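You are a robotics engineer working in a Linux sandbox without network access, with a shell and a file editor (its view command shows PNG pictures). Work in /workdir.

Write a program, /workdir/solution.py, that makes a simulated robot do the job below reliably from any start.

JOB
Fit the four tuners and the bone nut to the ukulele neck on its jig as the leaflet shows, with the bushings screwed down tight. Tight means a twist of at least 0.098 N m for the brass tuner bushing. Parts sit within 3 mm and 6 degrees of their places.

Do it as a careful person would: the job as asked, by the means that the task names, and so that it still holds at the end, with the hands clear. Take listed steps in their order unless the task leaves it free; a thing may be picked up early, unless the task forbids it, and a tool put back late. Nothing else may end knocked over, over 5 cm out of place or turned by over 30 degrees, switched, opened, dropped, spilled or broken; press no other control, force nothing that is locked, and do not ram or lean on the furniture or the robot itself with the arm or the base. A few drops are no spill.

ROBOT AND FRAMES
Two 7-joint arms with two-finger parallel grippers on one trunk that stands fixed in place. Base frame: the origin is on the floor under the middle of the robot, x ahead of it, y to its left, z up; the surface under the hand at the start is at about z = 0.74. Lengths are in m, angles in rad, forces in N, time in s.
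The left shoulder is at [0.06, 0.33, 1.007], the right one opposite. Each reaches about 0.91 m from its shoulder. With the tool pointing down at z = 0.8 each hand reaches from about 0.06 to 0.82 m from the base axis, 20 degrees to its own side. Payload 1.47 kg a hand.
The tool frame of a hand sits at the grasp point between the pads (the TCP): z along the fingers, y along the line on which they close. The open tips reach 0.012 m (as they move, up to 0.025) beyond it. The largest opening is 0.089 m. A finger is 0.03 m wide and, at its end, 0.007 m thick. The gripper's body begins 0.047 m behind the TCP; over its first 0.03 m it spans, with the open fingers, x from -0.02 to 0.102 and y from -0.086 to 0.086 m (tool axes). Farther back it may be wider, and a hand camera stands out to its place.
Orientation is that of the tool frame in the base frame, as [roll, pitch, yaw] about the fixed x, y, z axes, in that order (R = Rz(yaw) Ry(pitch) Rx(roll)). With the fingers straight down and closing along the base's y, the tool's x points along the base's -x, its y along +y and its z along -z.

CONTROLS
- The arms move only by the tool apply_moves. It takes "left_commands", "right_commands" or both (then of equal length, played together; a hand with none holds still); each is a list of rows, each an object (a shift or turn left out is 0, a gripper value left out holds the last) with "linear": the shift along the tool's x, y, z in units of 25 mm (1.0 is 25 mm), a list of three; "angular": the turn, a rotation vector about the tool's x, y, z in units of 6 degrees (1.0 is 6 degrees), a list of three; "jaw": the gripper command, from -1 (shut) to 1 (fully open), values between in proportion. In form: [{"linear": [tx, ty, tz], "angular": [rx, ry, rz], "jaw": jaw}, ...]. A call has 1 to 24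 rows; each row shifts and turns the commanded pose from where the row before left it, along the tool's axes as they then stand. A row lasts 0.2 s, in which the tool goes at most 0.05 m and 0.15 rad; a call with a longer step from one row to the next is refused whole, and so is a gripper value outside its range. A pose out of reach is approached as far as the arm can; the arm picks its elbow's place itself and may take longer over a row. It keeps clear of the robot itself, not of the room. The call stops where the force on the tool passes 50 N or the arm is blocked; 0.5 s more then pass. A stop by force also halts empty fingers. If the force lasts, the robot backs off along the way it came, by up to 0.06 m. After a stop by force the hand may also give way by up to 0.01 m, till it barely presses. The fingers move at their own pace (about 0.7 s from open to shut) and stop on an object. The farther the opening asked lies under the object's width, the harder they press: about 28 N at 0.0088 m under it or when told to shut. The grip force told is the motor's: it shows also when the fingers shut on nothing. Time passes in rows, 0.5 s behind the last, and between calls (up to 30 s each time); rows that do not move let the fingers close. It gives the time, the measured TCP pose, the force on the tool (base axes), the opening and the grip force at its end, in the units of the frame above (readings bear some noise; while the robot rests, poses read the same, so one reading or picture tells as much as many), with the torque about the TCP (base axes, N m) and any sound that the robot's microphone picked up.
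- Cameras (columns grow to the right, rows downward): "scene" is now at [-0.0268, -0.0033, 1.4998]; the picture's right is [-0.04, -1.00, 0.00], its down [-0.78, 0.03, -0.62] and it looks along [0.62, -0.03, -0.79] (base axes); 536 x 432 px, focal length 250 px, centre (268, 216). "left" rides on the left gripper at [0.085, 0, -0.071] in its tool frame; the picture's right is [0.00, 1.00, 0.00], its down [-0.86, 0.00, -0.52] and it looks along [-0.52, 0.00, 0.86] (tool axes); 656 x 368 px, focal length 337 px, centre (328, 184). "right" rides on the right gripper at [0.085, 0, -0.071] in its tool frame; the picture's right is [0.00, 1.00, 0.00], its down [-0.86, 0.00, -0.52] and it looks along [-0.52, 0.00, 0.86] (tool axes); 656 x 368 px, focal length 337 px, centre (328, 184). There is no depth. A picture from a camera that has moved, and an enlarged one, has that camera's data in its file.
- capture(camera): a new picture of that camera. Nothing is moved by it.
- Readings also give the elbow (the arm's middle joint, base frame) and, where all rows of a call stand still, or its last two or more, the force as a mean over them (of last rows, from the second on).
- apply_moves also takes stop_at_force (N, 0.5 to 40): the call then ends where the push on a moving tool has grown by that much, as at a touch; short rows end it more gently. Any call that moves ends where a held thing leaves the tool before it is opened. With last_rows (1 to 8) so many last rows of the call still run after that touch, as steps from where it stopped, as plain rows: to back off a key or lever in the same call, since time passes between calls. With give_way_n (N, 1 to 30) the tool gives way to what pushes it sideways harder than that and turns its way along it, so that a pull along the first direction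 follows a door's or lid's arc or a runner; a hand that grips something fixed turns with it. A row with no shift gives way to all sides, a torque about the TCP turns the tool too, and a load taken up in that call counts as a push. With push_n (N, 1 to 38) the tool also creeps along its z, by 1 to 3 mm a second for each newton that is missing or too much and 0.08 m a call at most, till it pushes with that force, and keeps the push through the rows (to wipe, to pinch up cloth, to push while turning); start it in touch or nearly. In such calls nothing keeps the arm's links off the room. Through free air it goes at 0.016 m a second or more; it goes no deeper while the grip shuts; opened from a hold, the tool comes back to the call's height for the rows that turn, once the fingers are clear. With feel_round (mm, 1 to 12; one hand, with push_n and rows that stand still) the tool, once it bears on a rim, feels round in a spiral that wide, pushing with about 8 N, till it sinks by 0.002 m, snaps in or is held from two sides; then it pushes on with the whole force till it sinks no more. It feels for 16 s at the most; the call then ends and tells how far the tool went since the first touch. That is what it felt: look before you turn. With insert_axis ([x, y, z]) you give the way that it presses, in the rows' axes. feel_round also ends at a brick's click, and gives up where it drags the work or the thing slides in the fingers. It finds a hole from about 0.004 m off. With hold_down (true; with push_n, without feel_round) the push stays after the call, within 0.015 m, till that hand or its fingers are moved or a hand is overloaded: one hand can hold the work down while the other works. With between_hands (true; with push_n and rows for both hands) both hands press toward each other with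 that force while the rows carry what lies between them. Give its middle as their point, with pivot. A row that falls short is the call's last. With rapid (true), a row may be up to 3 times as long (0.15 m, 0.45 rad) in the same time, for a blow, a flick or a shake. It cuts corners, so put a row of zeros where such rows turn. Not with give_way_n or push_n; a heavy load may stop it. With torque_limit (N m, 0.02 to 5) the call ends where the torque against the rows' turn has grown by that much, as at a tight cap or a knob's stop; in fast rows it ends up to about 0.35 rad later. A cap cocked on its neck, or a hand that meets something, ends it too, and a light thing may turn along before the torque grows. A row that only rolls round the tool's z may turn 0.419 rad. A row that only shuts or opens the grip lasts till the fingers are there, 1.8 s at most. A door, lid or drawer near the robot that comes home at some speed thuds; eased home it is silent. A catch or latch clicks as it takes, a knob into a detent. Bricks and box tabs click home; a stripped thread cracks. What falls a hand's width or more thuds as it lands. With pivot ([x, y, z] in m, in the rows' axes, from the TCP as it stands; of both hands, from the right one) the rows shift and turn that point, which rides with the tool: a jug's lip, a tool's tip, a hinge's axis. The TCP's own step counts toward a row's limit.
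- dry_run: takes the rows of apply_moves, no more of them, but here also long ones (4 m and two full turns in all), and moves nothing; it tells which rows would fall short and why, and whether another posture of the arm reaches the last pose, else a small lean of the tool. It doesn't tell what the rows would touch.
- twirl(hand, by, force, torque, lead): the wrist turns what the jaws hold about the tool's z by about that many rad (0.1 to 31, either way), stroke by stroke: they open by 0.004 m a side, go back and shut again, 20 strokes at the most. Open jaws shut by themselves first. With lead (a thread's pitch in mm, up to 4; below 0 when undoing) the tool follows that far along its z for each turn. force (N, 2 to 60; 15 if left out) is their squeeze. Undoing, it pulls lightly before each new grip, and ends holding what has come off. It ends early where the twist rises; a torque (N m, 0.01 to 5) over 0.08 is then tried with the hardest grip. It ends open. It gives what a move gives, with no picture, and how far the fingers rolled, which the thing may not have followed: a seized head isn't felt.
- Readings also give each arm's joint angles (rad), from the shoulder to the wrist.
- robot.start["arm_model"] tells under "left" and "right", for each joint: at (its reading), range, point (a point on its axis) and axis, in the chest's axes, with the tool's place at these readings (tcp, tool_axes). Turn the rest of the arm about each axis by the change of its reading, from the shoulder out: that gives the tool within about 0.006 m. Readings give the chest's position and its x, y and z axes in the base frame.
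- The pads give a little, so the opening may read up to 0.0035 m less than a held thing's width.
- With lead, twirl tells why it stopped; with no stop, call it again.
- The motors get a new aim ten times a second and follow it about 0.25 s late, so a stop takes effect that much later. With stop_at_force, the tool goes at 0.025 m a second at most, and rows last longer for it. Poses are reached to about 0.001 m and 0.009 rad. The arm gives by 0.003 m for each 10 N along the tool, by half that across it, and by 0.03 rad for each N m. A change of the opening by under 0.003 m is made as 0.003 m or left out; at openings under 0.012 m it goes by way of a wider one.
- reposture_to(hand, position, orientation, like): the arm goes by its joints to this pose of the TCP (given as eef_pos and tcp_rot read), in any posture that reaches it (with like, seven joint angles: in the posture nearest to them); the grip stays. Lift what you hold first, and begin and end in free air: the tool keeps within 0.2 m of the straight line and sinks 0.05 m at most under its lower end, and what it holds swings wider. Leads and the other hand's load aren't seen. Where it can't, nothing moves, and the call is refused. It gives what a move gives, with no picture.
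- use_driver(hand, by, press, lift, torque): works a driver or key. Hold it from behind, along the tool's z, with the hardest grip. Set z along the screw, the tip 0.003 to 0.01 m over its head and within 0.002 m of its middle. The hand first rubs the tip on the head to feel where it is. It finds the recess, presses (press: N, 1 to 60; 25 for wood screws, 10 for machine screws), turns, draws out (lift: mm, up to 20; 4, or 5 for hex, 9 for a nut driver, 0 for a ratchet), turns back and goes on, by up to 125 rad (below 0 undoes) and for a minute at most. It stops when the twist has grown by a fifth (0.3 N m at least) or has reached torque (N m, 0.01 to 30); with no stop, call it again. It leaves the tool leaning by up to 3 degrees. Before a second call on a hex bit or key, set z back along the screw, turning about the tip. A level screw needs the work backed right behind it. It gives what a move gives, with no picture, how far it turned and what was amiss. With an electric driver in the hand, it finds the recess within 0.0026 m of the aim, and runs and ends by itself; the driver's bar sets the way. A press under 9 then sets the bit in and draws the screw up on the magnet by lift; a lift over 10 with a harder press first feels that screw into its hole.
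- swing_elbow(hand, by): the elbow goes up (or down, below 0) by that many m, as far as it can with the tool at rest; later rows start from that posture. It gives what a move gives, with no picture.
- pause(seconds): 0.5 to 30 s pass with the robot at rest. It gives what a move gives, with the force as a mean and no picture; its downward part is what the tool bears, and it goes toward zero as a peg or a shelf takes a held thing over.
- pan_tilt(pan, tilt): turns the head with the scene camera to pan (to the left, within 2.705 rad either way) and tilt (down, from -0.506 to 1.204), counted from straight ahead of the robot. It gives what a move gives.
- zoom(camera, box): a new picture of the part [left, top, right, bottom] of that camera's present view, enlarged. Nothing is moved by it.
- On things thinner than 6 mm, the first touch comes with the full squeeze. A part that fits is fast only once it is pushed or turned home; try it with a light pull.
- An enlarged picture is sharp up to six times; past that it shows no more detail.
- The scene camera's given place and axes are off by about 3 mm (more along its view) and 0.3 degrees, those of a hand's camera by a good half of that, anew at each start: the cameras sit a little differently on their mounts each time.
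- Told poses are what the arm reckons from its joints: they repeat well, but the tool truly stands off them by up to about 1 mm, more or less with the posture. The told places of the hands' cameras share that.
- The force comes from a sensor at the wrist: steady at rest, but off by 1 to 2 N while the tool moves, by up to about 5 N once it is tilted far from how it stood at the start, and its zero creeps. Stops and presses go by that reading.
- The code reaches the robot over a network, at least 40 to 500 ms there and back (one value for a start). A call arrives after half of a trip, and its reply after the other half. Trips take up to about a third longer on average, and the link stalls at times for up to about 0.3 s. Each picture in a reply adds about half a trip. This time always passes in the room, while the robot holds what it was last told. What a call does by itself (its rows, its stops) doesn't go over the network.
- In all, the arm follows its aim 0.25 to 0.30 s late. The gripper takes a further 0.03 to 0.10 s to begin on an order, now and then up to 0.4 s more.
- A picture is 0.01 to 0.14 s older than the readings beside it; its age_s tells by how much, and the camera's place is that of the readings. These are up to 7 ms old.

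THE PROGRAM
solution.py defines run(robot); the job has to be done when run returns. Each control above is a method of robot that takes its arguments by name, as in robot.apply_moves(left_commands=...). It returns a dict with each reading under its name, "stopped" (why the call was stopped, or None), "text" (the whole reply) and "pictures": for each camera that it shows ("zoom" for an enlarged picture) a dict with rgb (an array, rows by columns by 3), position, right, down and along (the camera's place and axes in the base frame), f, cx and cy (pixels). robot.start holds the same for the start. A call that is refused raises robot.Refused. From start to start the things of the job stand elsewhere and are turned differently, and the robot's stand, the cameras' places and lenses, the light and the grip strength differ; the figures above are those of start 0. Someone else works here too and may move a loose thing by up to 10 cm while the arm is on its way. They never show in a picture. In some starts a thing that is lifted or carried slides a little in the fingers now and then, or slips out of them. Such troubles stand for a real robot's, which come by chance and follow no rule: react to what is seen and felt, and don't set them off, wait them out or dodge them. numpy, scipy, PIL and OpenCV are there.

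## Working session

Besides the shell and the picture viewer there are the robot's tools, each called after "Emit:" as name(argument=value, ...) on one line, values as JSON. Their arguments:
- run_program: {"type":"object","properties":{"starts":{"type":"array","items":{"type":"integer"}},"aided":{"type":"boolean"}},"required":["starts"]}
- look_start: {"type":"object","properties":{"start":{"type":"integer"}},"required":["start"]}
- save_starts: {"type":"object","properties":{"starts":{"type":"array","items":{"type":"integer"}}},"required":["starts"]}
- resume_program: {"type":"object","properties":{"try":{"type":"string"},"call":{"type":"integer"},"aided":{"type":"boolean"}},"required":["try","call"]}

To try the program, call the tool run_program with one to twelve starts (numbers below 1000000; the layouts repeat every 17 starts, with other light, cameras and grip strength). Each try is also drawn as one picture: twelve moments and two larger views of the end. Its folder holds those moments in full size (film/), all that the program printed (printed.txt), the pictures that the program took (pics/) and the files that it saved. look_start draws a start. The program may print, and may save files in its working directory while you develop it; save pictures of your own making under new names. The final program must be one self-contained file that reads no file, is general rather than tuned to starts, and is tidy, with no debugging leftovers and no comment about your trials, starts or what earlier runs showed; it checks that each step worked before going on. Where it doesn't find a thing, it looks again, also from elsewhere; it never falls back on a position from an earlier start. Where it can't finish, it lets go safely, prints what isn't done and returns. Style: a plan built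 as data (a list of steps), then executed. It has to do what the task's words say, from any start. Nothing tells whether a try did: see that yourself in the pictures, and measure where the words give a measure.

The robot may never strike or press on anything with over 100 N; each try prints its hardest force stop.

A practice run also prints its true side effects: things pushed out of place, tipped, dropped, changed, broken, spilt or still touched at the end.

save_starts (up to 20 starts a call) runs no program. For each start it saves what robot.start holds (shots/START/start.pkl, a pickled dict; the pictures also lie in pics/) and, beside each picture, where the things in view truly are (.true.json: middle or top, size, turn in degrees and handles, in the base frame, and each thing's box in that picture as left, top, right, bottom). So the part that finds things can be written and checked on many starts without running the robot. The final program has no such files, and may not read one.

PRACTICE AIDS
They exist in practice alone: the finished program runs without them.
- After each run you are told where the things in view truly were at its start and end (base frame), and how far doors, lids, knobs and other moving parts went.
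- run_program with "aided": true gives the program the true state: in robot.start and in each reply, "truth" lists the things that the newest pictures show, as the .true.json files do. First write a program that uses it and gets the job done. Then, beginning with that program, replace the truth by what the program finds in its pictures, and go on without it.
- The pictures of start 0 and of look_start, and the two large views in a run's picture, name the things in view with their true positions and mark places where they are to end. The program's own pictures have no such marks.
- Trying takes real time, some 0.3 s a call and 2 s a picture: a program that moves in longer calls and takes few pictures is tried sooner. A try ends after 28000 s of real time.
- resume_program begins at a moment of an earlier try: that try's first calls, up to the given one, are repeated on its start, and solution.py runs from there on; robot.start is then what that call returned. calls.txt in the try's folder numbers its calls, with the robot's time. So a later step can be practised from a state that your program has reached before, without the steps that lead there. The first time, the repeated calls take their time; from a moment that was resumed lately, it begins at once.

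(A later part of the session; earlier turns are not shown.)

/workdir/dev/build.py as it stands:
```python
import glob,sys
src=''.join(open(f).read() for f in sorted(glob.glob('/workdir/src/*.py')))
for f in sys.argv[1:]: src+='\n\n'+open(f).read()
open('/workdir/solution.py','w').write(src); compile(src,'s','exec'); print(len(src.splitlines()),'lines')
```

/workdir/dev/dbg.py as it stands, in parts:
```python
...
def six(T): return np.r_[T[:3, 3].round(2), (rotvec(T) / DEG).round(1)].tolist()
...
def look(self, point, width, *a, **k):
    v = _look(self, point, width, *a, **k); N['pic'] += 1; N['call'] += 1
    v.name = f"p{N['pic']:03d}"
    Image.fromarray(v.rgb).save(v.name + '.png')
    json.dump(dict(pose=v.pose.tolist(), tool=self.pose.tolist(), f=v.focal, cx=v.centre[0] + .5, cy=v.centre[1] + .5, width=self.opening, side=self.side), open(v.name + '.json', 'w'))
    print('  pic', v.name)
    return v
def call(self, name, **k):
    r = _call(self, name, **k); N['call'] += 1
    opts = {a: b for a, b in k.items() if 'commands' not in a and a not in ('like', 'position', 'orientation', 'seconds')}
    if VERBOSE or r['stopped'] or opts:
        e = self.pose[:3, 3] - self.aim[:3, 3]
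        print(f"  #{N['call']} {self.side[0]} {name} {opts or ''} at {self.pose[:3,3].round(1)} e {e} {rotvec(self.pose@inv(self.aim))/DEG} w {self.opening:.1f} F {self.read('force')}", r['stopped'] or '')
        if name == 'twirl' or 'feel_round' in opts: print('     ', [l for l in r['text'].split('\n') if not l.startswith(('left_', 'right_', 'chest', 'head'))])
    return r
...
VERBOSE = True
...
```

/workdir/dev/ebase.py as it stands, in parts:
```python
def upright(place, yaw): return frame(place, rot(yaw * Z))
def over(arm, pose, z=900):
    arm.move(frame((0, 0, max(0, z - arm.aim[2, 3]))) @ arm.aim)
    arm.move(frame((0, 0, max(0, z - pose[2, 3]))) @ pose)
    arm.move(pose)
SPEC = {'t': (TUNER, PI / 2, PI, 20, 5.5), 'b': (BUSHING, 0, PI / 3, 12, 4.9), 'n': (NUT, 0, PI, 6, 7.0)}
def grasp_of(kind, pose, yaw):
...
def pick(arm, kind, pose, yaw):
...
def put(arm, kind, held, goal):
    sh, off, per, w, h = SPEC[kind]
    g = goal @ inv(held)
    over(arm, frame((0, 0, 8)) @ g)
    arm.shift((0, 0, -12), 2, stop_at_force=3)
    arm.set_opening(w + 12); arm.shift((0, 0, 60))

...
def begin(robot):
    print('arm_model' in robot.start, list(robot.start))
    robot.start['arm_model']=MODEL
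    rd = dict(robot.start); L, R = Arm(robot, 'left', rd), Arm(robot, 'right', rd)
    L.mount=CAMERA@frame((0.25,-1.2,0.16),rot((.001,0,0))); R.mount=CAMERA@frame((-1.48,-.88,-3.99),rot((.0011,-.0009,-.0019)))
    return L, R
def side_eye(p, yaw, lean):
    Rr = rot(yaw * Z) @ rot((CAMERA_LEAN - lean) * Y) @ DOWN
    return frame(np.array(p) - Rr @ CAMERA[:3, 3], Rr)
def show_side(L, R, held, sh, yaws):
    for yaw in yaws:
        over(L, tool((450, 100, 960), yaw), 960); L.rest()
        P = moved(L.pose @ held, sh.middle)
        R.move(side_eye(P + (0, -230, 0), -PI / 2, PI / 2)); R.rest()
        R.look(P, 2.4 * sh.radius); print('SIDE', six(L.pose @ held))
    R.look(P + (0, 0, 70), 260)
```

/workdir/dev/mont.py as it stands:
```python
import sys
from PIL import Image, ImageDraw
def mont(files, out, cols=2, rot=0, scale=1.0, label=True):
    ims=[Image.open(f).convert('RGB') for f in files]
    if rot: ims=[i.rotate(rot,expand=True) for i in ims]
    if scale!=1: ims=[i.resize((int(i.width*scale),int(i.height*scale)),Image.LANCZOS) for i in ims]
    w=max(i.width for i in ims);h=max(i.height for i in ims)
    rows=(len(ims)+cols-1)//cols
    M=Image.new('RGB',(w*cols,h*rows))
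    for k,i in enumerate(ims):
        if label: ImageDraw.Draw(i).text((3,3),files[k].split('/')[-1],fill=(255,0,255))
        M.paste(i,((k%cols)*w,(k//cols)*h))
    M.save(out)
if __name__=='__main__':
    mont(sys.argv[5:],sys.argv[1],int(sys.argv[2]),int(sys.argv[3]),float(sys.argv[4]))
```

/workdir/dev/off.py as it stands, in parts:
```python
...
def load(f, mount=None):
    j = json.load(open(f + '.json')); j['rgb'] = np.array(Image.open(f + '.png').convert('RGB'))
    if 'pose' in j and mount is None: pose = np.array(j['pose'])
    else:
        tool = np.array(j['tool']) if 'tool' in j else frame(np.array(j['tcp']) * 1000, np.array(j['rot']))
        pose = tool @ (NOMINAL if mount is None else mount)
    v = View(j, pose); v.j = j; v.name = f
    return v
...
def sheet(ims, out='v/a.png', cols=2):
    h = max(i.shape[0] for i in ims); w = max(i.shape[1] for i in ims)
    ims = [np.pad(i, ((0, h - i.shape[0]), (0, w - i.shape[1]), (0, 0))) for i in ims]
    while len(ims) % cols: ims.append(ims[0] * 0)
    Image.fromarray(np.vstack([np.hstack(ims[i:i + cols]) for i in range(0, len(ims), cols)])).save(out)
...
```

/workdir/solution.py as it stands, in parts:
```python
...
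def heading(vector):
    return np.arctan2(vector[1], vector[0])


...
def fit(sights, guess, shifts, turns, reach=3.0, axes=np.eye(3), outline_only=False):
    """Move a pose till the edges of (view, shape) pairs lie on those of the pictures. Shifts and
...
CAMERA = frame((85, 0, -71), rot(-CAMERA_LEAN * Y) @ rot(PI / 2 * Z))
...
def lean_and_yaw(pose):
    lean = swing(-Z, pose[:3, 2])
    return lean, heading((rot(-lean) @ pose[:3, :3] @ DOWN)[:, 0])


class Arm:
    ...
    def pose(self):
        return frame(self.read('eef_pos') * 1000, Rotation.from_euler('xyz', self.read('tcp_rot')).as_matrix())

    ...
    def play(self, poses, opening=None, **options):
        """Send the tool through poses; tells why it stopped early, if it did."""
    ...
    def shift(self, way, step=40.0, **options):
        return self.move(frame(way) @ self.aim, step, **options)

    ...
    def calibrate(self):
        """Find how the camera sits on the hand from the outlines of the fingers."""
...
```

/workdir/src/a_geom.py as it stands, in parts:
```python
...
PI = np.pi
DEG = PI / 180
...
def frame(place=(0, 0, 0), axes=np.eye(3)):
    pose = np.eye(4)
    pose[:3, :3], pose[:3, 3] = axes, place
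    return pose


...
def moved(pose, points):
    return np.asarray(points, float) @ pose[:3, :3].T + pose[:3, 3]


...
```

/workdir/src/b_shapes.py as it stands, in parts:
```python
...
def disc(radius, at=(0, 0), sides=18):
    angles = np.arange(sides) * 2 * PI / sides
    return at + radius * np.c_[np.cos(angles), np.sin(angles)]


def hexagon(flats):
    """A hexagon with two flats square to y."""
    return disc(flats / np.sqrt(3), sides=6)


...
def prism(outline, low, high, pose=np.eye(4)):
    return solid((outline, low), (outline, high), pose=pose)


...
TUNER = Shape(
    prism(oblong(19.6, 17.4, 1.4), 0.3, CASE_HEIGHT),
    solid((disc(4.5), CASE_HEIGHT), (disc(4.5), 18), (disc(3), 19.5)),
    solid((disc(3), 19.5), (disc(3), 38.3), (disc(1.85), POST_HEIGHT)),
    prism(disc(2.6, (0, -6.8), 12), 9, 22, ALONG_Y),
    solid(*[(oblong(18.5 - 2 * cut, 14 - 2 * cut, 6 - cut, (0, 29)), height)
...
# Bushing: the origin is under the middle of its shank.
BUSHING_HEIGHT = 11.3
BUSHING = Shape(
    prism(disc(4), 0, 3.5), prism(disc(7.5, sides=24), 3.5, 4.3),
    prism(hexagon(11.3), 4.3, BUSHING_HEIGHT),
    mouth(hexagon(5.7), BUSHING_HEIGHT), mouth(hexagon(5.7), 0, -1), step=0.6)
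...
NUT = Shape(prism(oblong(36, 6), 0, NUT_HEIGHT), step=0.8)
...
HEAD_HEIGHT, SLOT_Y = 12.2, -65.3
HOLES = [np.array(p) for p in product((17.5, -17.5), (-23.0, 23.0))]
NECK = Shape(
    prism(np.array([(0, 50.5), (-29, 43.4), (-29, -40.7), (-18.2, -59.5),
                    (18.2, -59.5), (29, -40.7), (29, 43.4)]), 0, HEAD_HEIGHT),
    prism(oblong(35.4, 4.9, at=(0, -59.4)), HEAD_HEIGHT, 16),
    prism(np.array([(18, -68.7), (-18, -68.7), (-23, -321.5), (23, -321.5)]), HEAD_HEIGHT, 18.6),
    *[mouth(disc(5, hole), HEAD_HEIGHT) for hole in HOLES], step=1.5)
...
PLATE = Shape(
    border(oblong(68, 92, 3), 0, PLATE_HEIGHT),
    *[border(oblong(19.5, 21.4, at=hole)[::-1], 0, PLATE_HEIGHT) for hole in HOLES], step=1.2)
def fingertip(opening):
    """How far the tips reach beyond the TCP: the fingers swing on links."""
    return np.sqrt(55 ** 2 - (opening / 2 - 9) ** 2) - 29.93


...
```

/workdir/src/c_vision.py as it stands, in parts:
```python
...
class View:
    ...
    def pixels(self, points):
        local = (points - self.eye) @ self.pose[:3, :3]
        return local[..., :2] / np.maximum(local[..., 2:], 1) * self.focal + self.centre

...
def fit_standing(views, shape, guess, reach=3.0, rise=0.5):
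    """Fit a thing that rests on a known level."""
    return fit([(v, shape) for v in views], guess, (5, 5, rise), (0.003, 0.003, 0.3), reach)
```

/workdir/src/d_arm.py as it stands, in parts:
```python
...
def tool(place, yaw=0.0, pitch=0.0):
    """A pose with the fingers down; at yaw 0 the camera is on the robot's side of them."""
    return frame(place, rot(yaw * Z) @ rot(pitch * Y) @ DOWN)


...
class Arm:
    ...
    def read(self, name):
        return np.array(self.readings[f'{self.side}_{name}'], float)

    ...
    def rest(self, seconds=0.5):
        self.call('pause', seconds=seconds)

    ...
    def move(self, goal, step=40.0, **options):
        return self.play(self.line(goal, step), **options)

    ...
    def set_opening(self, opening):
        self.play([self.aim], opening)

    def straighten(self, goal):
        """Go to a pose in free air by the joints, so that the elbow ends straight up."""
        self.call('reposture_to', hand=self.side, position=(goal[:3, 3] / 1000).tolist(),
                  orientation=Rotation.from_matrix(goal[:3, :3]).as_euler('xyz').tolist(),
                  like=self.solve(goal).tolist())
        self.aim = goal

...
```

Emit:
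resume_program(try="009_start1", call=173)

```text
start 1: the program ran to its end; ended at 386 s after 83 calls; force stops 0; side effects: none; picture: runs/010_start1/film.png
truly, at the start (base frame, m): ukulele tuner middle [0.422, 0.075, 0.76], turned -123.0 degrees; ukulele tuner middle [0.558, 0.099, 0.778], turned -180.0 degrees; ukulele tuner middle [0.42, 0.016, 0.76], turned 165.0 degrees; ukulele tuner middle [0.684, 0.047, 0.778], turned -150.0 degrees; ukulele neck middle [0.495, 0.113, 0.777], turned -90.0 degrees; white bone nut middle [0.566, -0.11, 0.745], turned 100.0 degrees; brass tuner bushing middle [0.656, -0.115, 0.746], turned -29.0 degrees; brass tuner bushing middle [0.703, -0.034, 0.746], turned -109.0 degrees; brass tuner bushing middle [0.602, 0.04, 0.764], turned -88.0 degrees; brass tuner bushing middle [0.602, 0.118, 0.764], turned -9.0 degrees; brass baseplate middle [0.5, -0.202, 0.747], turned -90.0 degrees; wound coil middle [0.585, -0.192, 0.746], turned -90.0 degrees; tuner jig board middle [0.575, 0.112, 0.755], turned -90.0 degrees; wound coil middle [0.643, -0.192, 0.746], turned -90.0 degrees; polishing cloth middle [0.544, 0.43, 0.76], its own corners [[0.553, 0.39, 0.741], [0.618, 0.45, 0.741], [0.565, 0.371, 0.765], [0.422, 0.464, 0.741]], 22% lying open; cream pickup cover middle [0.72, -0.197, 0.752], turned -90.0 degrees
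truly, at the end (base frame, m): ukulele tuner middle [0.643, 0.27, 0.778], turned -91.0 degrees; ukulele tuner middle [0.582, 0.224, 0.778], turned 92.0 degrees; ukulele tuner middle [0.644, 0.224, 0.778], turned -90.0 degrees; ukulele tuner middle [0.581, 0.271, 0.778], turned 90.0 degrees; ukulele neck middle [0.612, 0.113, 0.78], turned -90.0 degrees; white bone nut middle [0.566, -0.11, 0.745], turned 100.0 degrees; brass tuner bushing middle [0.656, -0.115, 0.746], turned -29.0 degrees; brass tuner bushing middle [0.379, 0.161, 0.746], turned -88.0 degrees; brass tuner bushing middle [0.378, 0.209, 0.746], turned -9.0 degrees; tuner jig board middle [0.573, 0.112, 0.755], turned -90.0 degrees; ukulele neck leaflet middle [0.85, 0.088, 0.873], turned -90.0 degrees; wax tin middle [0.74, 0.393, 0.76], turned -90.0 degrees; polishing cloth middle [0.544, 0.43, 0.76], its own corners [[0.553, 0.39, 0.741], [0.618, 0.45, 0.741], [0.565, 0.371, 0.765], [0.422, 0.464, 0.741]], 22% lying open; brass baseplate middle [0.5, -0.202, 0.747], turned -90.0 degrees; lemon oil middle [0.825, 0.388, 0.778], turned -90.0 degrees; wound coil middle [0.585, -0.192, 0.746], turned -90.0 degrees
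w 52.0 F [ 0.3  0.  -0.3] 
  #58 l pause  at [493.3 146.3 793.7] e [0.17 0.02 0.03] [-0.11 -0.04  0.01] w 52.0 F [ 0.3  0.  -0.3] 
  pic p010
neck [492.66, 246.25, 768.0, 0.4, -0.0, 0.2] 0.7875631382290356 334
  #60 l apply_moves  at [493.2 146.3 793.6] e [ 0.07  0.02 -0.07] [-0.11 -0.04  0.01] w 38.4 F [ 0.1  0.2 -0.3] 
  #61 l pause  at [493.1 146.3 793.6] e [-0.03  0.02 -0.07] [-0.11 -0.04  0.01] w 38.4 F [ 0.   0.2 -0.3] 
  #62 l apply_moves  at [493.2 146.2 838.1] e [ 0.07 -0.08 -0.57] [ 0.01 -0.04  0.01] w 38.4 F [ 0.2  0.2 -1.6] 
  #63 l pause  at [493.3 146.3 838.6] e [ 0.17  0.02 -0.07] [ 0.01 -0.04  0.01] w 38.4 F [-0.1  0.3 -1.6] 
torque [-0.01  0.04  0.  ] [0.01, -0.01, -0.01]
  pic p011
held [-0.04, -0.68, -1.32, -0.5, 0.0, -0.0] 0.7711042965032759 336
  #65 l pause  at [493.2 146.3 838.6] e [ 0.07  0.02 -0.07] [ 0.01 -0.04  0.01] w 38.4 F [-0.2  0.2 -1.7] 
  pic p012
held [-0.04, -0.66, -1.23, -0.5, 0.0, -0.0] 0.7696639274283926 336
  #67 l pause  at [493.2 146.3 838.6] e [ 0.07  0.02 -0.07] [ 0.01 -0.04  0.01] w 38.4 F [-0.2  0.2 -1.7] 
  #68 l apply_moves  at [612.2 147.9 831.7] e [-0.31  0.4  -0.37] [0.1  0.06 0.1 ] w 38.4 F [ 0.1  0.  -1.7] 
  #69 l pause  at [611.8 148.  831.1] e [-0.71  0.5  -0.97] [0.1  0.06 0.1 ] w 38.4 F [-0.1  0.  -1.7] 
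  pic p013
held [-0.02, -0.71, -1.22, -0.4, -0.1, -0.0] 0.7625045526563813 336
  #71 r apply_moves  at [283.4   7.2 895.7] e [0.52 0.26 0.06] [ 0.01 -0.35  0.07] w 88.8 F [-0.6  0.3  0.2] 
  #72 r pause  at [283.4   7.1 895.8] e [0.52 0.16 0.16] [ 0.06 -0.46  0.07] w 88.8 F [-0.5  0.4  0.3] 
  pic p014
  pic p015
  #75 l apply_moves {'stop_at_force': 5} at [612.2 147.6 796.3] e [-0.31  0.1   4.23] [-0.19 -0.01  0.1 ] w 38.4 F [0.3 0.5 0.2] stopped in row 14 (left hand): the force on the tool changed by as much as was asked; the commanded pose now lies on the row's line, as far along as the tool got
  #76 l pause  at [612.1 147.6 796.3] e [-0.1  0.   0. ] [-0.  0. -0.] w 38.4 F [0.  0.4 0.2] 
neck-goal [-0.58, 0.02, 11.9, -0.2, -0.0, 0.1]
  pic p016
  #78 l apply_moves  at [612.1 147.5 796.2] e [-0.1 -0.1 -0.1] [ 0.52  0.18 -0.  ] w 51.6 F [ 0.2  0.2 -0.2] 
  #79 l apply_moves  at [611.7 147.5 855.6] e [-0.5 -0.1 -0.7] [ 0.52  0.18 -0.  ] w 51.6 F [-0.3  0.3 -0.8] 
  #80 r pause  at [283.4   7.1 895.8] e [0.52 0.16 0.16] [ 0.06 -0.46  0.07] w 88.8 F [-0.5  0.2  0.2] 
  pic p017
  pic p018
  #83 r apply_moves  at [ 400.7 -250.3 1031.1] e [ 0.7 -0.3  1.1] [ 0.23 -0.72  0.18] w 88.8 F [ 0.  -0.2  0.1]
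```

```bash
cd /workdir && grep -v '^  #.* \(pause\|apply_moves\)  at.*\] $' runs/010_start1/printed.txt | cut -c1-330 | grep -v 'pic p' | head -22; python3 dev/mont.py v/a.png 3 0 0.9 runs/010_start1/p0{03,04,05,06,11,14,15,17,18}.png
```

```text
True ['stopped', 'text', 'clock', 'left_eef_pos', 'left_tcp_rot', 'left_force', 'left_torque', 'left_grip_width', 'left_gripper_force', 'left_joint angles', 'left_elbow', 'right_eef_pos', 'right_tcp_rot', 'right_force', 'right_torque', 'right_grip_width', 'right_gripper_force', 'right_joint angles', 'right_elbow', "left joints a
pre t [587.73, 188.1, 758.0, 0.1, -0.0, 60.5] vs [587.69, 187.25, 758.0, 0.0, 0.0, 60.0] 0.56 340
  #9 l apply_moves {'stop_at_force': 8} at [587.6 187.3 789.2] e [-0.13 -0.8   0.64] [ 0.12 -0.2   0.03] w 32.0 F [0.  0.2 0.1] 
held [-0.3, -0.56, 31.4, 127.3, -127.2, 0.4] [-1.19, 0.08, 31.43, -126.4, 127.3, -1.7] 0.6 320
SIDE [449.37, 101.45, 929.17, 1.1, 0.3, 0.4]
SIDE [448.74, 100.58, 929.26, 0.5, 0.9, 90.2]
SIDE [450.06, 99.35, 929.17, 0.5, -2.0, -179.9]
plate [612.43, 247.49, 758.0, 0.0, -0.0, 0.1] 0.4269709215489483 449
  #43 l apply_moves {'stop_at_force': 4} at [595.5 223.8 791.9] e [ 0.01 -0.53  5.46] [-0.11 -0.13 -0.05] w 20.0 F [ 0.3  0.  -0.2] stopped in row 8 (left hand): the force on the tool changed by as much as was asked; the commanded pose now lies on the row's line, as far along as the tool got
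tuner-goal [-0.69, -0.08, 2.66, -0.1, 0.1, -0.0]
  #45 l apply_moves {'push_n': 8, 'feel_round': 3} at [593.4 223.5 790.8] e [-2.1 -0.3 -1.1] [-0.18 -1.49  0.51] w 20.0 F [-0.4  0.   0.3] stopped in row 3 (left hand): it sank and bears again, or is held from two sides; the commanded pose is now the measured one
      ['clock: 328.9', "left joints allow a turn about the tool's z of: [3.84, -3.491]", 'the left tool went since the first touch: [-0.0024, -0.0002, 0.0002]', 'stopped in row 3 (left hand): it sank and bears again, or is held from two sides; the commanded pose is now the measured one']
tuner-goal [-0.99, 1.21, 1.36, -1.6, 0.3, 0.5]
placed [17.85, -22.99, -0.0, -0.0, -0.1, -88.7] 0.5265073849232849
placed [17.34, 22.51, 0.0, 0.0, 0.0, -89.4] 0.48806737282399176
placed [-18.12, -23.77, 0.0, 0.1, 0.1, 89.8] 0.5239194519342099
placed [-17.72, 23.15, 0.0, 0.1, 0.2, 89.5] 0.4800579664926193
neck [492.62, 246.41, 768.0, 0.3, 0.0, 0.3] 0.7713267918382752 554
  #57 l apply_moves {'stop_at_force': 8} at [493.3 146.3 793.4] e [ 0.17  0.02 -0.27] [-0.11 -0.04  0.01] w 52.0 F [ 0.3  0.  -0.3] 
neck [492.66, 246.25, 768.0, 0.4, -0.0, 0.2] 0.7875631382290356 334
torque [-0.01  0.04  0.  ] [0.01, -0.01, -0.01]
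held [-0.04, -0.68, -1.32, -0.5, 0.0, -0.0] 0.7711042965032759 336
```

View /workdir/v/a.png

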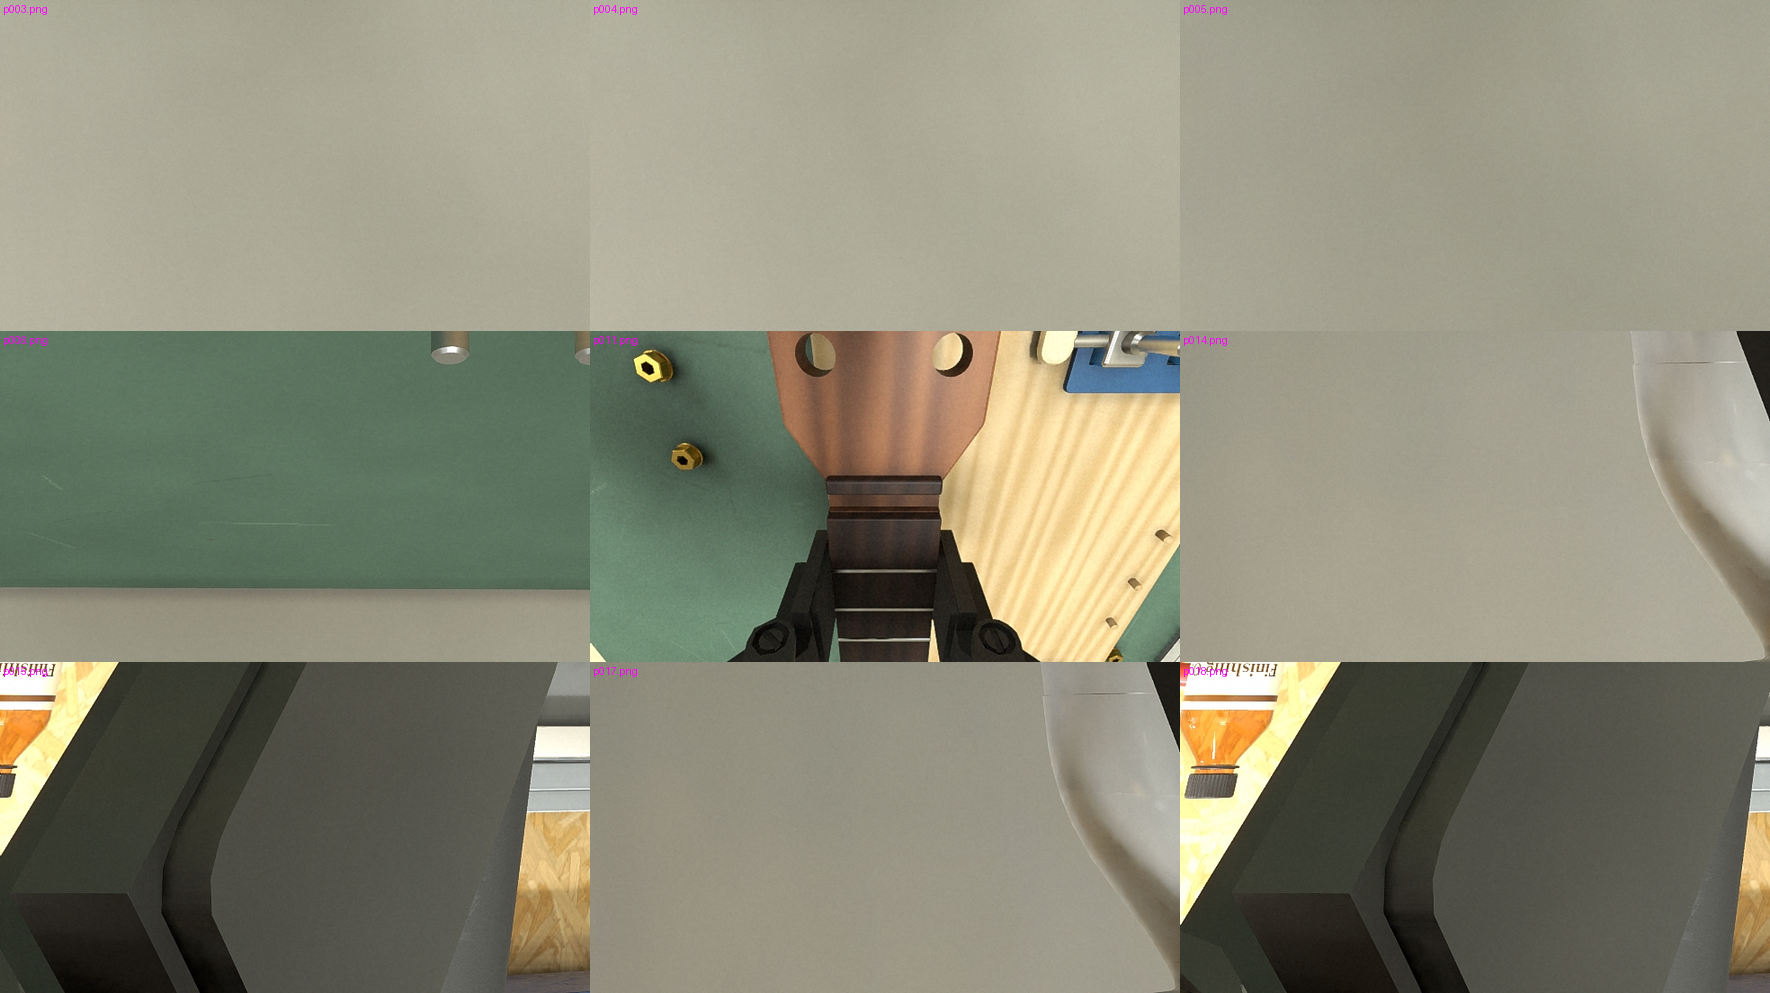

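```bash
cd /workdir && tail -2 runs/010_start1/calls.txt | cut -c1-200; sed -i 's/side_eye(P + (0, -230, 0), -PI \/ 2, PI \/ 2)/side_eye(P + (0, -230, 0), PI \/ 2, PI \/ 2)/' dev/ebase.py
cat > dev/e3.py <<'EOF'
def run(robot):
    L, R = begin(robot)
    R.straighten(tool((400, -250, 1030), PI / 2))
    L.set_opening(70)
    Nk = frame((612.2, 247.6, 770))
    over(L, tool(moved(Nk, (0, 0, 110)), -PI / 2)); L.rest()
    v = L.look(moved(Nk, (0, -10, 12)), 160)
    m = fit_standing([v], NECK, Nk, 4, .01); print('neck', six(m.pose), m.score, m.count); Nk = m.pose
    R.move(side_eye((400, 130, 900), .5, 1.2)); R.rest(); R.look(Nk[:3, 3] + 15 * Z, 90); R.look(Nk[:3, 3] + (0, -130, 10), 160)
    R.move(tool((400, -250, 1030), PI / 2))
    held = pick(L, 'b', upright((379, 161, 740), -118 * DEG), 0)
    show_side(L, R, held, BUSHING, (PI / 2, PI))
    R.move(tool((400, -250, 1030), PI / 2))
    goal = Nk @ upright((*HOLES[2], 28), 0)
    g = tool(goal[:3, 3], PI); g[:3, 3] += goal[:3, 3] - (g @ held)[:3, 3]
    over(L, frame((0, 0, 5)) @ g); L.rest()
    L.look(goal[:3, 3], 60)
    R.move(side_eye((380, 130, 880), .5, 1.25)); R.rest(); R.look(goal[:3, 3] - 5 * Z, 50)
    L.move(frame((0, 0, -22)) @ g, 2, stop_at_force=3); L.rest()
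    print('bush-neck', six(inv(Nk) @ L.pose @ held))
    L.look(goal[:3, 3] - 10 * Z, 60); R.look(goal[:3, 3] - 5 * Z, 50)
    for k in range(3):
        r = L.call('twirl', hand='left', by=6.28, lead=1.0, torque=0.13); L.aim = L.pose; L.rest()
        R.look(goal[:3, 3] - 5 * Z, 50); L.look(goal[:3, 3] - 10 * Z, 60)
EOF
python3 dev/build.py dev/dbg.py dev/ebase.py dev/e3.py
```

```text
255 382.5 s zoom
256 386.3 s apply_moves
614 lines
```

Emit:
resume_program(try="010_start1", call=256)

```text
start 1: the program ran to its end; ended at 579 s after 69 calls; force stops 0; side effects: none; picture: runs/011_start1/film.png
truly, at the start (base frame, m): ukulele tuner middle [0.422, 0.075, 0.76], turned -123.0 degrees; ukulele tuner middle [0.558, 0.099, 0.778], turned -180.0 degrees; ukulele tuner middle [0.42, 0.016, 0.76], turned 165.0 degrees; ukulele tuner middle [0.684, 0.047, 0.778], turned -150.0 degrees; ukulele neck middle [0.495, 0.113, 0.777], turned -90.0 degrees; white bone nut middle [0.566, -0.11, 0.745], turned 100.0 degrees; brass tuner bushing middle [0.656, -0.115, 0.746], turned -29.0 degrees; brass tuner bushing middle [0.703, -0.034, 0.746], turned -109.0 degrees; brass tuner bushing middle [0.602, 0.04, 0.764], turned -88.0 degrees; brass tuner bushing middle [0.602, 0.118, 0.764], turned -9.0 degrees; brass baseplate middle [0.5, -0.202, 0.747], turned -90.0 degrees; wound coil middle [0.585, -0.192, 0.746], turned -90.0 degrees; tuner jig board middle [0.575, 0.112, 0.755], turned -90.0 degrees; wound coil middle [0.643, -0.192, 0.746], turned -90.0 degrees; polishing cloth middle [0.544, 0.43, 0.76], its own corners [[0.553, 0.39, 0.741], [0.618, 0.45, 0.741], [0.565, 0.371, 0.765], [0.422, 0.464, 0.741]], 22% lying open; cream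 pickup cover middle [0.72, -0.197, 0.752], turned -90.0 degrees
truly, at the end (base frame, m): ukulele tuner middle [0.643, 0.27, 0.778], turned -90.0 degrees; ukulele tuner middle [0.544, 0.132, 0.768], turned -115.0 degrees; ukulele tuner middle [0.644, 0.224, 0.778], turned -90.0 degrees; ukulele tuner middle [0.582, 0.27, 0.778], turned 90.0 degrees; ukulele neck middle [0.611, 0.113, 0.78], turned -91.0 degrees; brass tuner bushing middle [0.594, 0.225, 0.785], turned 90.0 degrees; tuner jig board middle [0.574, 0.112, 0.755], turned -90.0 degrees; polishing cloth middle [0.544, 0.43, 0.76], its own corners [[0.553, 0.39, 0.741], [0.618, 0.45, 0.741], [0.565, 0.371, 0.765], [0.422, 0.464, 0.741]], 22% lying open; wax tin middle [0.74, 0.393, 0.76], turned -90.0 degrees; ukulele neck leaflet middle [0.85, 0.088, 0.873], turned -90.0 degrees; lemon oil middle [0.825, 0.388, 0.778], turned -90.0 degrees; white spray cap middle [0.74, 0.478, 0.759], turned -90.0 degrees; wooden care box middle [0.819, 0.432, 0.755], turned -90.0 degrees; polish spray middle [0.825, 0.478, 0.791], turned -90.0 degrees; brass baseplate middle [0.5, -0.202, 0.747], turned -90.0 degrees; wound coil middle [0.585, -0.192, 0.746], turned -90.0 degrees
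[ 0.16 -0.11  0.04] w 88.8 F [-0.6 -0.3  0. ] 
  pic p007
SIDE [449.96, 100.22, 929.48, 0.8, 0.0, 59.6]
  pic p008
  #44 r apply_moves  at [ 400.4 -249.2 1030.5] e [0.4 0.8 0.5] [-0.11 -0.02 -0.24] w 88.8 F [-0.1  0.  -0.3] 
  #45 l apply_moves  at [450.  100.  959.9] e [ 0.   0.  -0.1] [ 0.21  0.11 -0.4 ] w 12.0 F [ 0.   0.2 -0.1] 
  #46 l apply_moves  at [594.1 224.  901.2] e [-0.5  -0.98  1.2 ] [ 0.21  0.11 -0.4 ] w 12.0 F [ 0.   0.3 -0.1] 
  #47 l apply_moves  at [594.7 223.9 834.3] e [ 0.1  -1.08  0.88] [ 0.21  0.11 -0.4 ] w 12.0 F [ 0.1  0.4 -0.4] 
  #48 l pause  at [594.6 224.7 834.3] e [ 0.   -0.28  0.88] [ 0.21  0.11 -0.4 ] w 12.0 F [ 0.2  0.3 -0.3] 
  pic p009
  #50 r apply_moves  at [441.  -23.5 953.6] e [0.73 0.54 1.25] [-0.05  0.06  0.16] w 88.8 F [-0.3 -1.   0.3] 
  #51 r apply_moves  at [478.5 183.  882.4] e [ 1.31 -0.09  1.23] [ 0.02 -0.09 -0.16] w 88.8 F [ 0.4 -1.4  0. ] 
  #52 r pause  at [478.  183.3 882.4] e [0.81 0.21 1.23] [-0.01 -0.04 -0.16] w 88.8 F [ 0.1 -1.4 -0.2] 
  pic p010
  #54 l apply_moves {'stop_at_force': 3} at [595.4 225.2 809. ] e [0.8  0.22 2.58] [ 0.21  0.11 -0.4 ] w 12.0 F [0.4 0.1 0.2] stopped in row 14 (left hand): the force on the tool changed by as much as was asked; the commanded pose now lies on the row's line, as far along as the tool got
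  #55 l pause  at [595.3 225.3 809.1] e [-0.1  0.1  0.1] [ 0.    0.11 -0.  ] w 12.0 F [0.1 0.2 0.1] 
bush-neck [-16.94, -22.54, 8.68, 0.9, 0.1, 62.0]
  pic p011
  pic p012
  #58 l twirl {'hand': 'left', 'by': 6.28, 'lead': 1.0, 'torque': 0.13} at [594.4 226.3 809.1] e [-1.   1.1  0.1] [-0.   -0.11  0.11] w 19.2 F [ 0.   0.5 -0.2] 
      ['clock: 526.5', 'fingers rolled: 6.283', 'strokes: 4']
  #59 l pause  at [594.4 226.2 809.1] e [ 0.  -0.1  0. ] [0. 0. 0.] w 19.2 F [ 0.1  0.4 -0.2] 
  pic p013
  pic p014
  #62 l twirl {'hand': 'left', 'by': 6.28, 'lead': 1.0, 'torque': 0.13} at [592.9 226.2 809. ] e [-1.5 -0.1 -0.1] [ -0.45  -0.46 179.97] w 19.2 F [0.  0.3 0. ] 
      ['clock: 547.6', 'fingers rolled: 6.283', 'strokes: 3']
  #63 l pause  at [592.9 226.2 808.9] e [ 0.   0.  -0.1] [-0.  0.  0.] w 19.2 F [0.1 0.3 0. ] 
  pic p015
  pic p016
  #66 l twirl {'hand': 'left', 'by': 6.28, 'lead': 1.0, 'torque': 0.13} at [592.9 224.6 808.5] e [ 0.  -1.6 -0.5] [ 0.4  -0.23  0.23] w 19.2 F [-0.2  0.1  0. ] 
      ['clock: 577.2', 'fingers rolled: 6.283', 'strokes: 3']
  #67 l pause  at [592.8 224.6 808.5] e [-0.1  0.   0. ] [-0.  0.  0.] w 19.2 F [-0.2  0.   0. ] 
  pic p017
  pic p018
```

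```bash
cd /workdir && grep -v '^  #.* \(pause\|apply_moves\)  at.*\] $' runs/011_start1/printed.txt | cut -c1-230 | grep -v 'pic p' | head -8; python3 dev/mont.py v/a.png 4 0 0.7 runs/011_start1/p0{01,02,03,06,07,08,09,10,11,12,13,14,15,16,17,18}.png
```

```text
True ['stopped', 'text', 'clock', 'left_eef_pos', 'left_tcp_rot', 'left_force', 'left_torque', 'left_grip_width', 'left_gripper_force', 'left_joint angles', 'left_elbow', 'right_eef_pos', 'right_tcp_rot', 'right_force', 'right_tor
  #1 r reposture_to {'hand': 'right'} at [ 399.9 -249.8 1030.6] e [-1.2  0.4  0. ] [ -0.63   0.36 179.52] w 88.8 F [ 0.  -0.6  0. ] 
neck [613.1, 247.3, 770.0, -0.0, -0.0, -2.5] 0.17987547616177083 515
pre b [378.93, 161.03, 740.0, 0.0, -0.0, -117.3] vs [379.0, 161.0, 740.0, -0.0, -0.0, -118.0] 0.86 243
  #22 l apply_moves {'stop_at_force': 8} at [379.2 161.2 770.2] e [0.27 0.17 0.31] [ 0.37  0.13 -0.35] w 24.4 F [0.2 0.3 0. ] 
held [0.22, -0.33, 30.4, -155.7, 89.7, 0.1] [0.02, -0.11, 30.42, -155.5, 89.7, -0.0] 0.85 200
SIDE [450.12, 100.0, 929.58, 0.7, -0.5, -30.2]
SIDE [449.96, 100.22, 929.48, 0.8, 0.0, 59.6]
```

View /workdir/v/a.png

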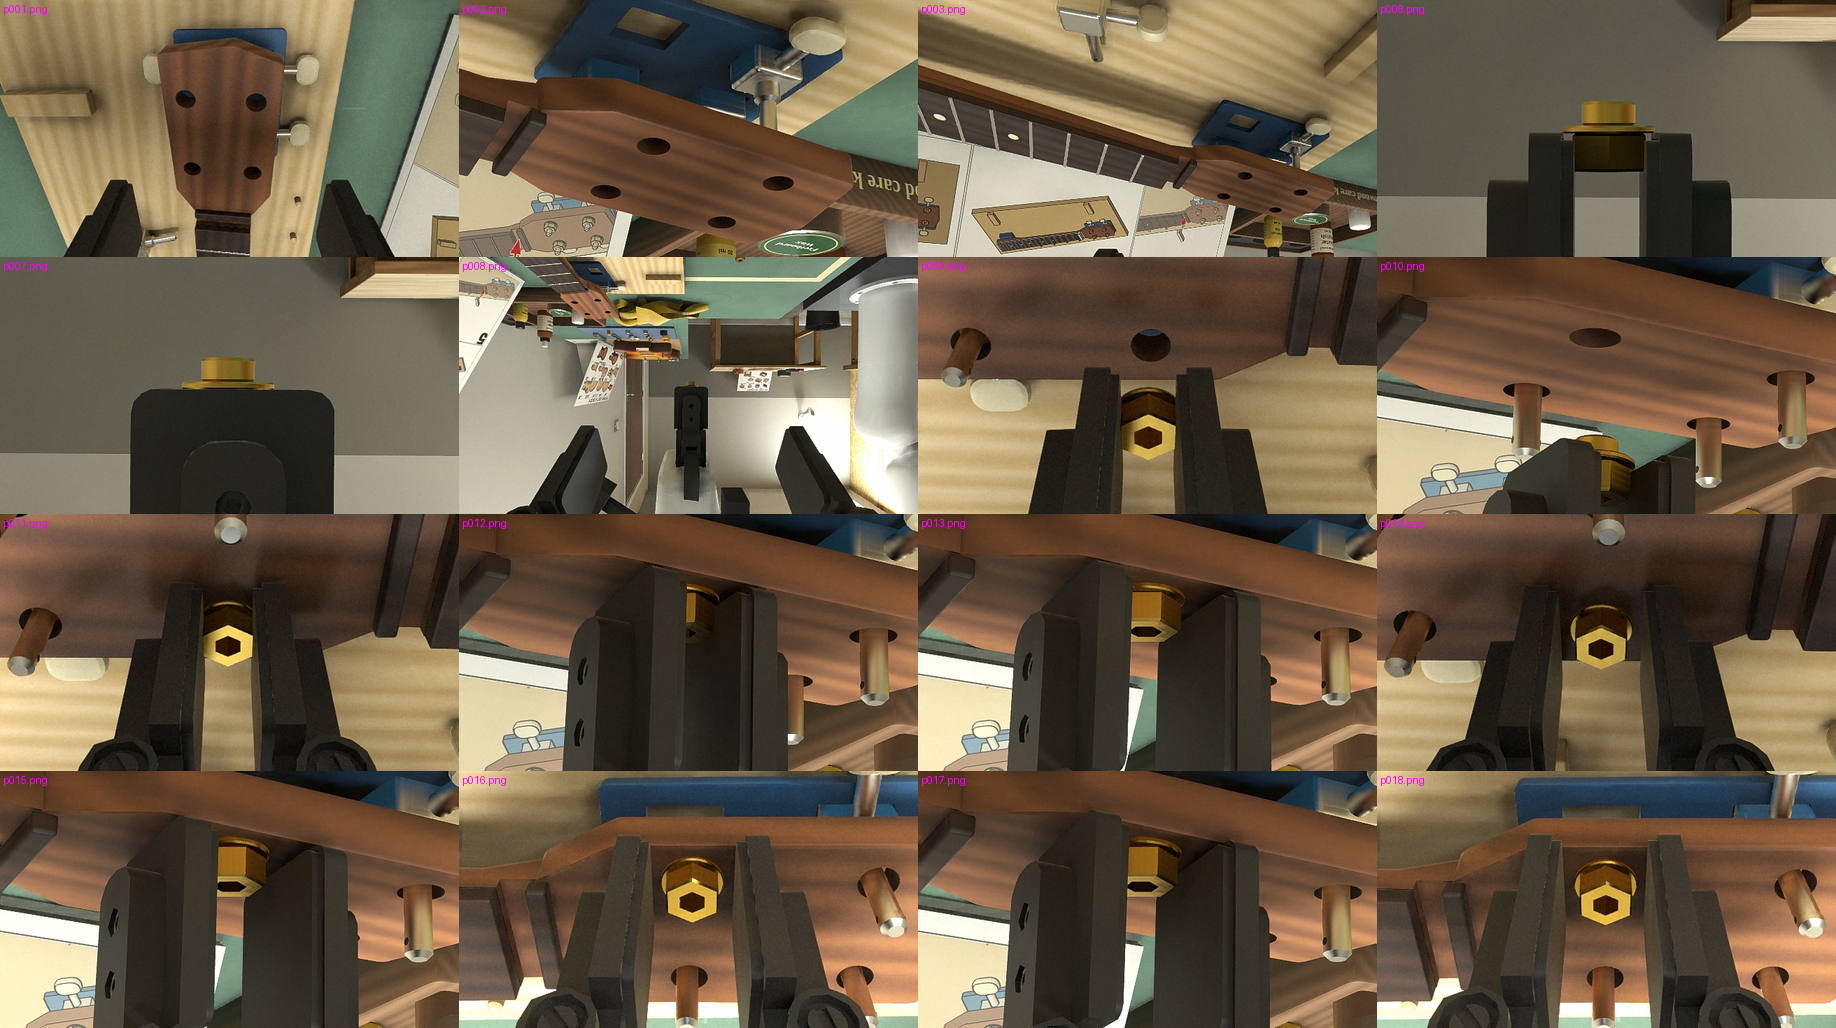

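```bash
cd /workdir && cat > dev/t3.py <<'EOF'
exec(open('dev/off.py').read())
ims=[]
for n,P in [('p006',(450.12,100,929.58)),('p007',(449.96,100.22,929.48))]:
    v=load('runs/011_start1/'+n); P=np.array(P); s=24
    xs=np.arange(-14,14,1/s); zs=np.arange(16,-4,-1/s)
    G=P+np.stack([np.tile(xs,(len(zs),1)),np.zeros((len(zs),len(xs))),np.tile(zs[:,None],(1,len(xs)))],-1)
    im=cv2.remap(v.rgb,v.pixels(G).astype(np.float32),None,cv2.INTER_CUBIC); im=(255*(im/255.)**.55).astype(np.uint8)
    for k in range(-14,14): im[-8-8*(k%5==0):,(k+14)*s]=(255,0,0)
    for k in range(-3,16): im[(16-k)*s,:8+8*(k%5==0)]=(255,0,0); im[(16-k)*s,::12]=(255,0,0)
    ims.append(im); print(v.eye)
sheet(ims)
EOF
python3 dev/t3.py
```

```text
[ 452.32662414 -134.5141929   934.59343111]
[ 452.12662414 -133.6141929   934.49343111]
```

View /workdir/v/a.png

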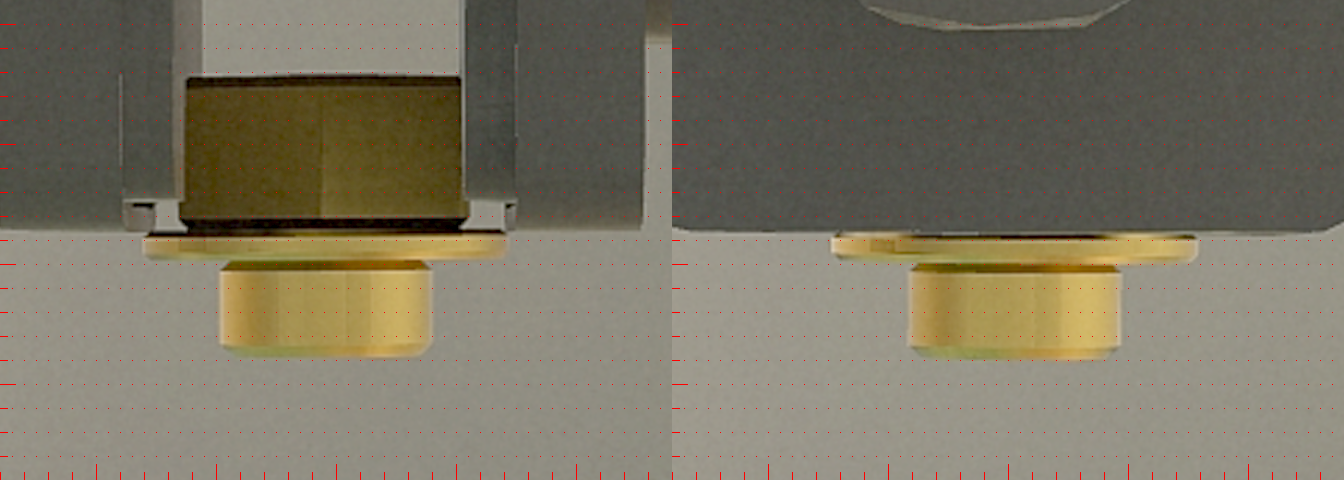

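```bash
cd /workdir
python3 - <<'EOF'
p='/workdir/src/b_shapes.py'; s=open(p).read()
s=s.replace("prism(disc(4), 0, 3.5), prism(disc(7.5, sides=24), 3.5, 4.3)","prism(disc(4.3), 0.1, 4), prism(disc(7.45, sides=24), 4.1, 5.1)").replace("prism(hexagon(11.3), 4.3, BUSHING_HEIGHT)","prism(hexagon(11.5), 5.2, BUSHING_HEIGHT)").replace("BUSHING_HEIGHT = 11.3","BUSHING_HEIGHT = 11.4")
open(p,'w').write(s)
s=open('/workdir/dev/ebase.py').read()
s=s[:s.index('MODEL=')]+s[s.index('def side_eye'):]
s=s.replace("12, 4.9)","12, 6.0)")
open('/workdir/dev/ebase.py','w').write(s)
EOF
cat > dev/e4.py <<'EOF'
def settle(arm, goal):
    arm.move(goal, 6); out = []
    for k in range(4):
        arm.rest(); e = goal[:3, 3] - arm.pose[:3, 3]; out.append(e[:2].round(2).tolist())
        if norm(e[:2]) < 0.35: break
        arm.shift(e * (1, 1, 0))
    print('settle', out)
def level(goal, held, yaw=None):
    g = goal @ inv(held); g = tool(g[:3, 3], lean_and_yaw(g)[1] if yaw is None else yaw); g[:3, 3] += goal[:3, 3] - (g @ held)[:3, 3]; return g
def run(robot):
    global VERBOSE; VERBOSE = False
    rd = dict(robot.start); L, R = Arm(robot, 'left', rd), Arm(robot, 'right', rd)
    for a in (L, R):
        a.straighten(tool((420, a.sign * 200, 1080), a.sign * .1))
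        a.move(tool((340, a.sign * 170, 960), 0, .45)); print('cal', a.calibrate(), six(inv(CAMERA) @ a.mount))
        a.move(tool((380, a.sign * 380, 1030), a.sign * .8), opening=89)
    R.straighten(tool((400, -250, 1030), PI / 2))
    c = np.array([575, 112, 758.]); J = frame(c + (39.5, 136.5, 0))
    B = []
    for i, (x, y, a) in enumerate([(602, 40, -118), (602, 118, -39)]):
        held = pick(L, 'b', upright((x, y, 758), a * DEG), 0)
        B.append(upright((380, 160 + 50 * i, 740), heading((L.pose @ held)[:3, 0]))); put(L, 'b', held, B[-1])
    for k, ((x, y, z, a), hole) in enumerate(zip([(420, 16, 740, 165), (422, 75, 740, -123), (558, 99, 758, -180), (684, 47, 758, -150)], HOLES)):
        a *= DEG; p = upright(np.array([x, y, z]) - 13.5 * np.array([-np.sin(a), np.cos(a), 0]), a)
        held = pick(L, 't', p, 0)
        if k == 0:
            show_side(L, R, held, TUNER, (PI / 2, PI, 1.5 * PI)); R.move(tool((400, -250, 1030), PI / 2))
        seat = upright((*hole, 0), -np.sign(hole[0]) * PI / 2)
        over(L, frame((0, 0, 14)) @ level(J @ seat, held), 850); L.rest()
        v = L.look(J[:3, 3] + 12 * Z, 130); v.covers.append((TUNER, L.pose @ held))
        m = fit_standing([v], PLATE, J, 2, .01); print('plate', six(m.pose), round(m.score, 2), m.count); J = m.pose
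        goal = J @ seat
        settle(L, frame((0, 0, 6)) @ level(goal, held))
        L.shift((0, 0, -9), 2, stop_at_force=3); L.rest()
        print('tuner-goal', six(inv(goal) @ L.pose @ held))
        if (L.pose @ held)[2, 3] > goal[2, 3] + 2:
            L.play([L.aim] * 3, push_n=8, feel_round=3); print('tuner-goal', six(inv(goal) @ L.pose @ held))
        L.set_opening(30); L.shift((0, 0, 60))
    Nk = frame((494.5, 248.5, 768))
    L.set_opening(70)
    over(L, tool(moved(Nk, (0, -50, 130)), -PI / 2)); L.rest()
    v = L.look(moved(Nk, (0, -30, 12)), 200)
    m = fit_standing([v], NECK, Nk, 4, .01); print('neck', six(m.pose), m.score, m.count); Nk = m.pose
    g = Nk @ tool((0, -100, 2 + fingertip(38)), -PI / 2)
    L.move(frame((0, 0, 40)) @ g, opening=52); L.move(g, 15, stop_at_force=8)
    L.set_opening(0); L.rest(); held = inv(L.pose) @ Nk
    L.shift((0, 0, 45), 8); L.move(frame((0, 0, 48)) @ J @ inv(held), 10); L.rest()
    v = L.look(moved(L.pose @ held, (0, -60, 12)), 200)
    m = fit([(v, NECK)], L.pose @ held, (2, 2, .1), (.02, .02, .05), 2); print('held', six(inv(held) @ inv(L.pose) @ m.pose), m.score, m.count); held = inv(L.pose) @ m.pose
    L.move(frame((0, 0, 8)) @ level(J, held), 3, stop_at_force=5); L.rest()
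    print('neck-goal', six(inv(J) @ L.pose @ held))
    L.set_opening(52); L.shift((0, 0, 60))
    Nk = J @ frame((0, 0, 12))
    over(L, tool(moved(Nk, (0, 0, 110)), -PI / 2)); L.rest()
    v = L.look(moved(Nk, (0, -10, 12)), 160)
    m = fit_standing([v], NECK, Nk, 2, .01); print('neck', six(inv(J) @ m.pose), m.score, m.count); Nk = m.pose
    for b, hole in zip(B, (HOLES[2], HOLES[3])):
        held = pick(L, 'b', b, 0)
        goal = Nk @ upright((*hole, 28), 0)
        g = level(goal, held, PI / 2 if b is B[0] else PI)
        over(L, frame((0, 0, 12)) @ g, 860); settle(L, frame((0, 0, 3)) @ g)
        L.look(goal[:3, 3], 60)
        R.move(side_eye((330, 130, 880), .4, 1.25)); R.rest()
        L.shift((0, 0, -26), 2, stop_at_force=4); L.rest()
        print('bush-neck', six(inv(goal) @ L.pose @ held), six(inv(Nk) @ L.pose @ held))
        R.look(goal[:3, 3] - 8 * Z, 50)
        if b is B[1]:
            L.set_opening(20); L.rest(); R.look(goal[:3, 3] - 8 * Z, 50)
        for k in range(5):
            r = L.call('twirl', hand='left', by=6.28, lead=1.0, torque=0.13); L.aim = L.pose; L.rest()
            R.look(goal[:3, 3] - 8 * Z, 50)
            if r['stopped']: break
        L.shift((0, 0, 50)); L.rest(); L.look(goal[:3, 3] - 10 * Z, 60)
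        R.move(tool((400, -250, 1030), PI / 2))
    R.move(tool((330, -400, 1030), PI / 2))
    held = pick(L, 'n', upright((566, -110, 740), 10 * DEG), 0)
    show_side(L, R, held, NUT, (PI / 2, PI)); R.move(tool((400, -250, 1030), PI / 2))
    goal = Nk @ upright((0, SLOT_Y, 12), 0)
    over(L, frame((0, 0, 20)) @ level(goal, held), 860); L.rest()
    v = L.look(goal[:3, 3], 120); v.covers.append((NUT, L.pose @ held))
    m = fit_standing([v], NECK, Nk, 2, .01); print('neck', six(inv(J) @ m.pose), m.score, m.count); Nk = m.pose
    goal = Nk @ upright((0, SLOT_Y, 12), 0)
    settle(L, frame((0, 0, 8.5)) @ level(goal, held))
    R.move(side_eye((330, 183, 850), 0, 1.4)); R.rest(); R.look(goal[:3, 3] + 5 * Z, 50)
    L.shift((0, 0, -12), 2, stop_at_force=4); L.rest(); print('nut-goal', six(inv(goal) @ L.pose @ held)); R.look(goal[:3, 3] + 5 * Z, 50)
    L.set_opening(18); L.shift((0, 0, 40)); L.rest(); L.look(goal[:3, 3], 70); R.look(goal[:3, 3] + 5 * Z, 50)
    R.move(tool((400, -250, 1030), PI / 2))
EOF
python3 dev/build.py dev/dbg.py dev/ebase.py dev/e4.py
```

```text
670 lines
```

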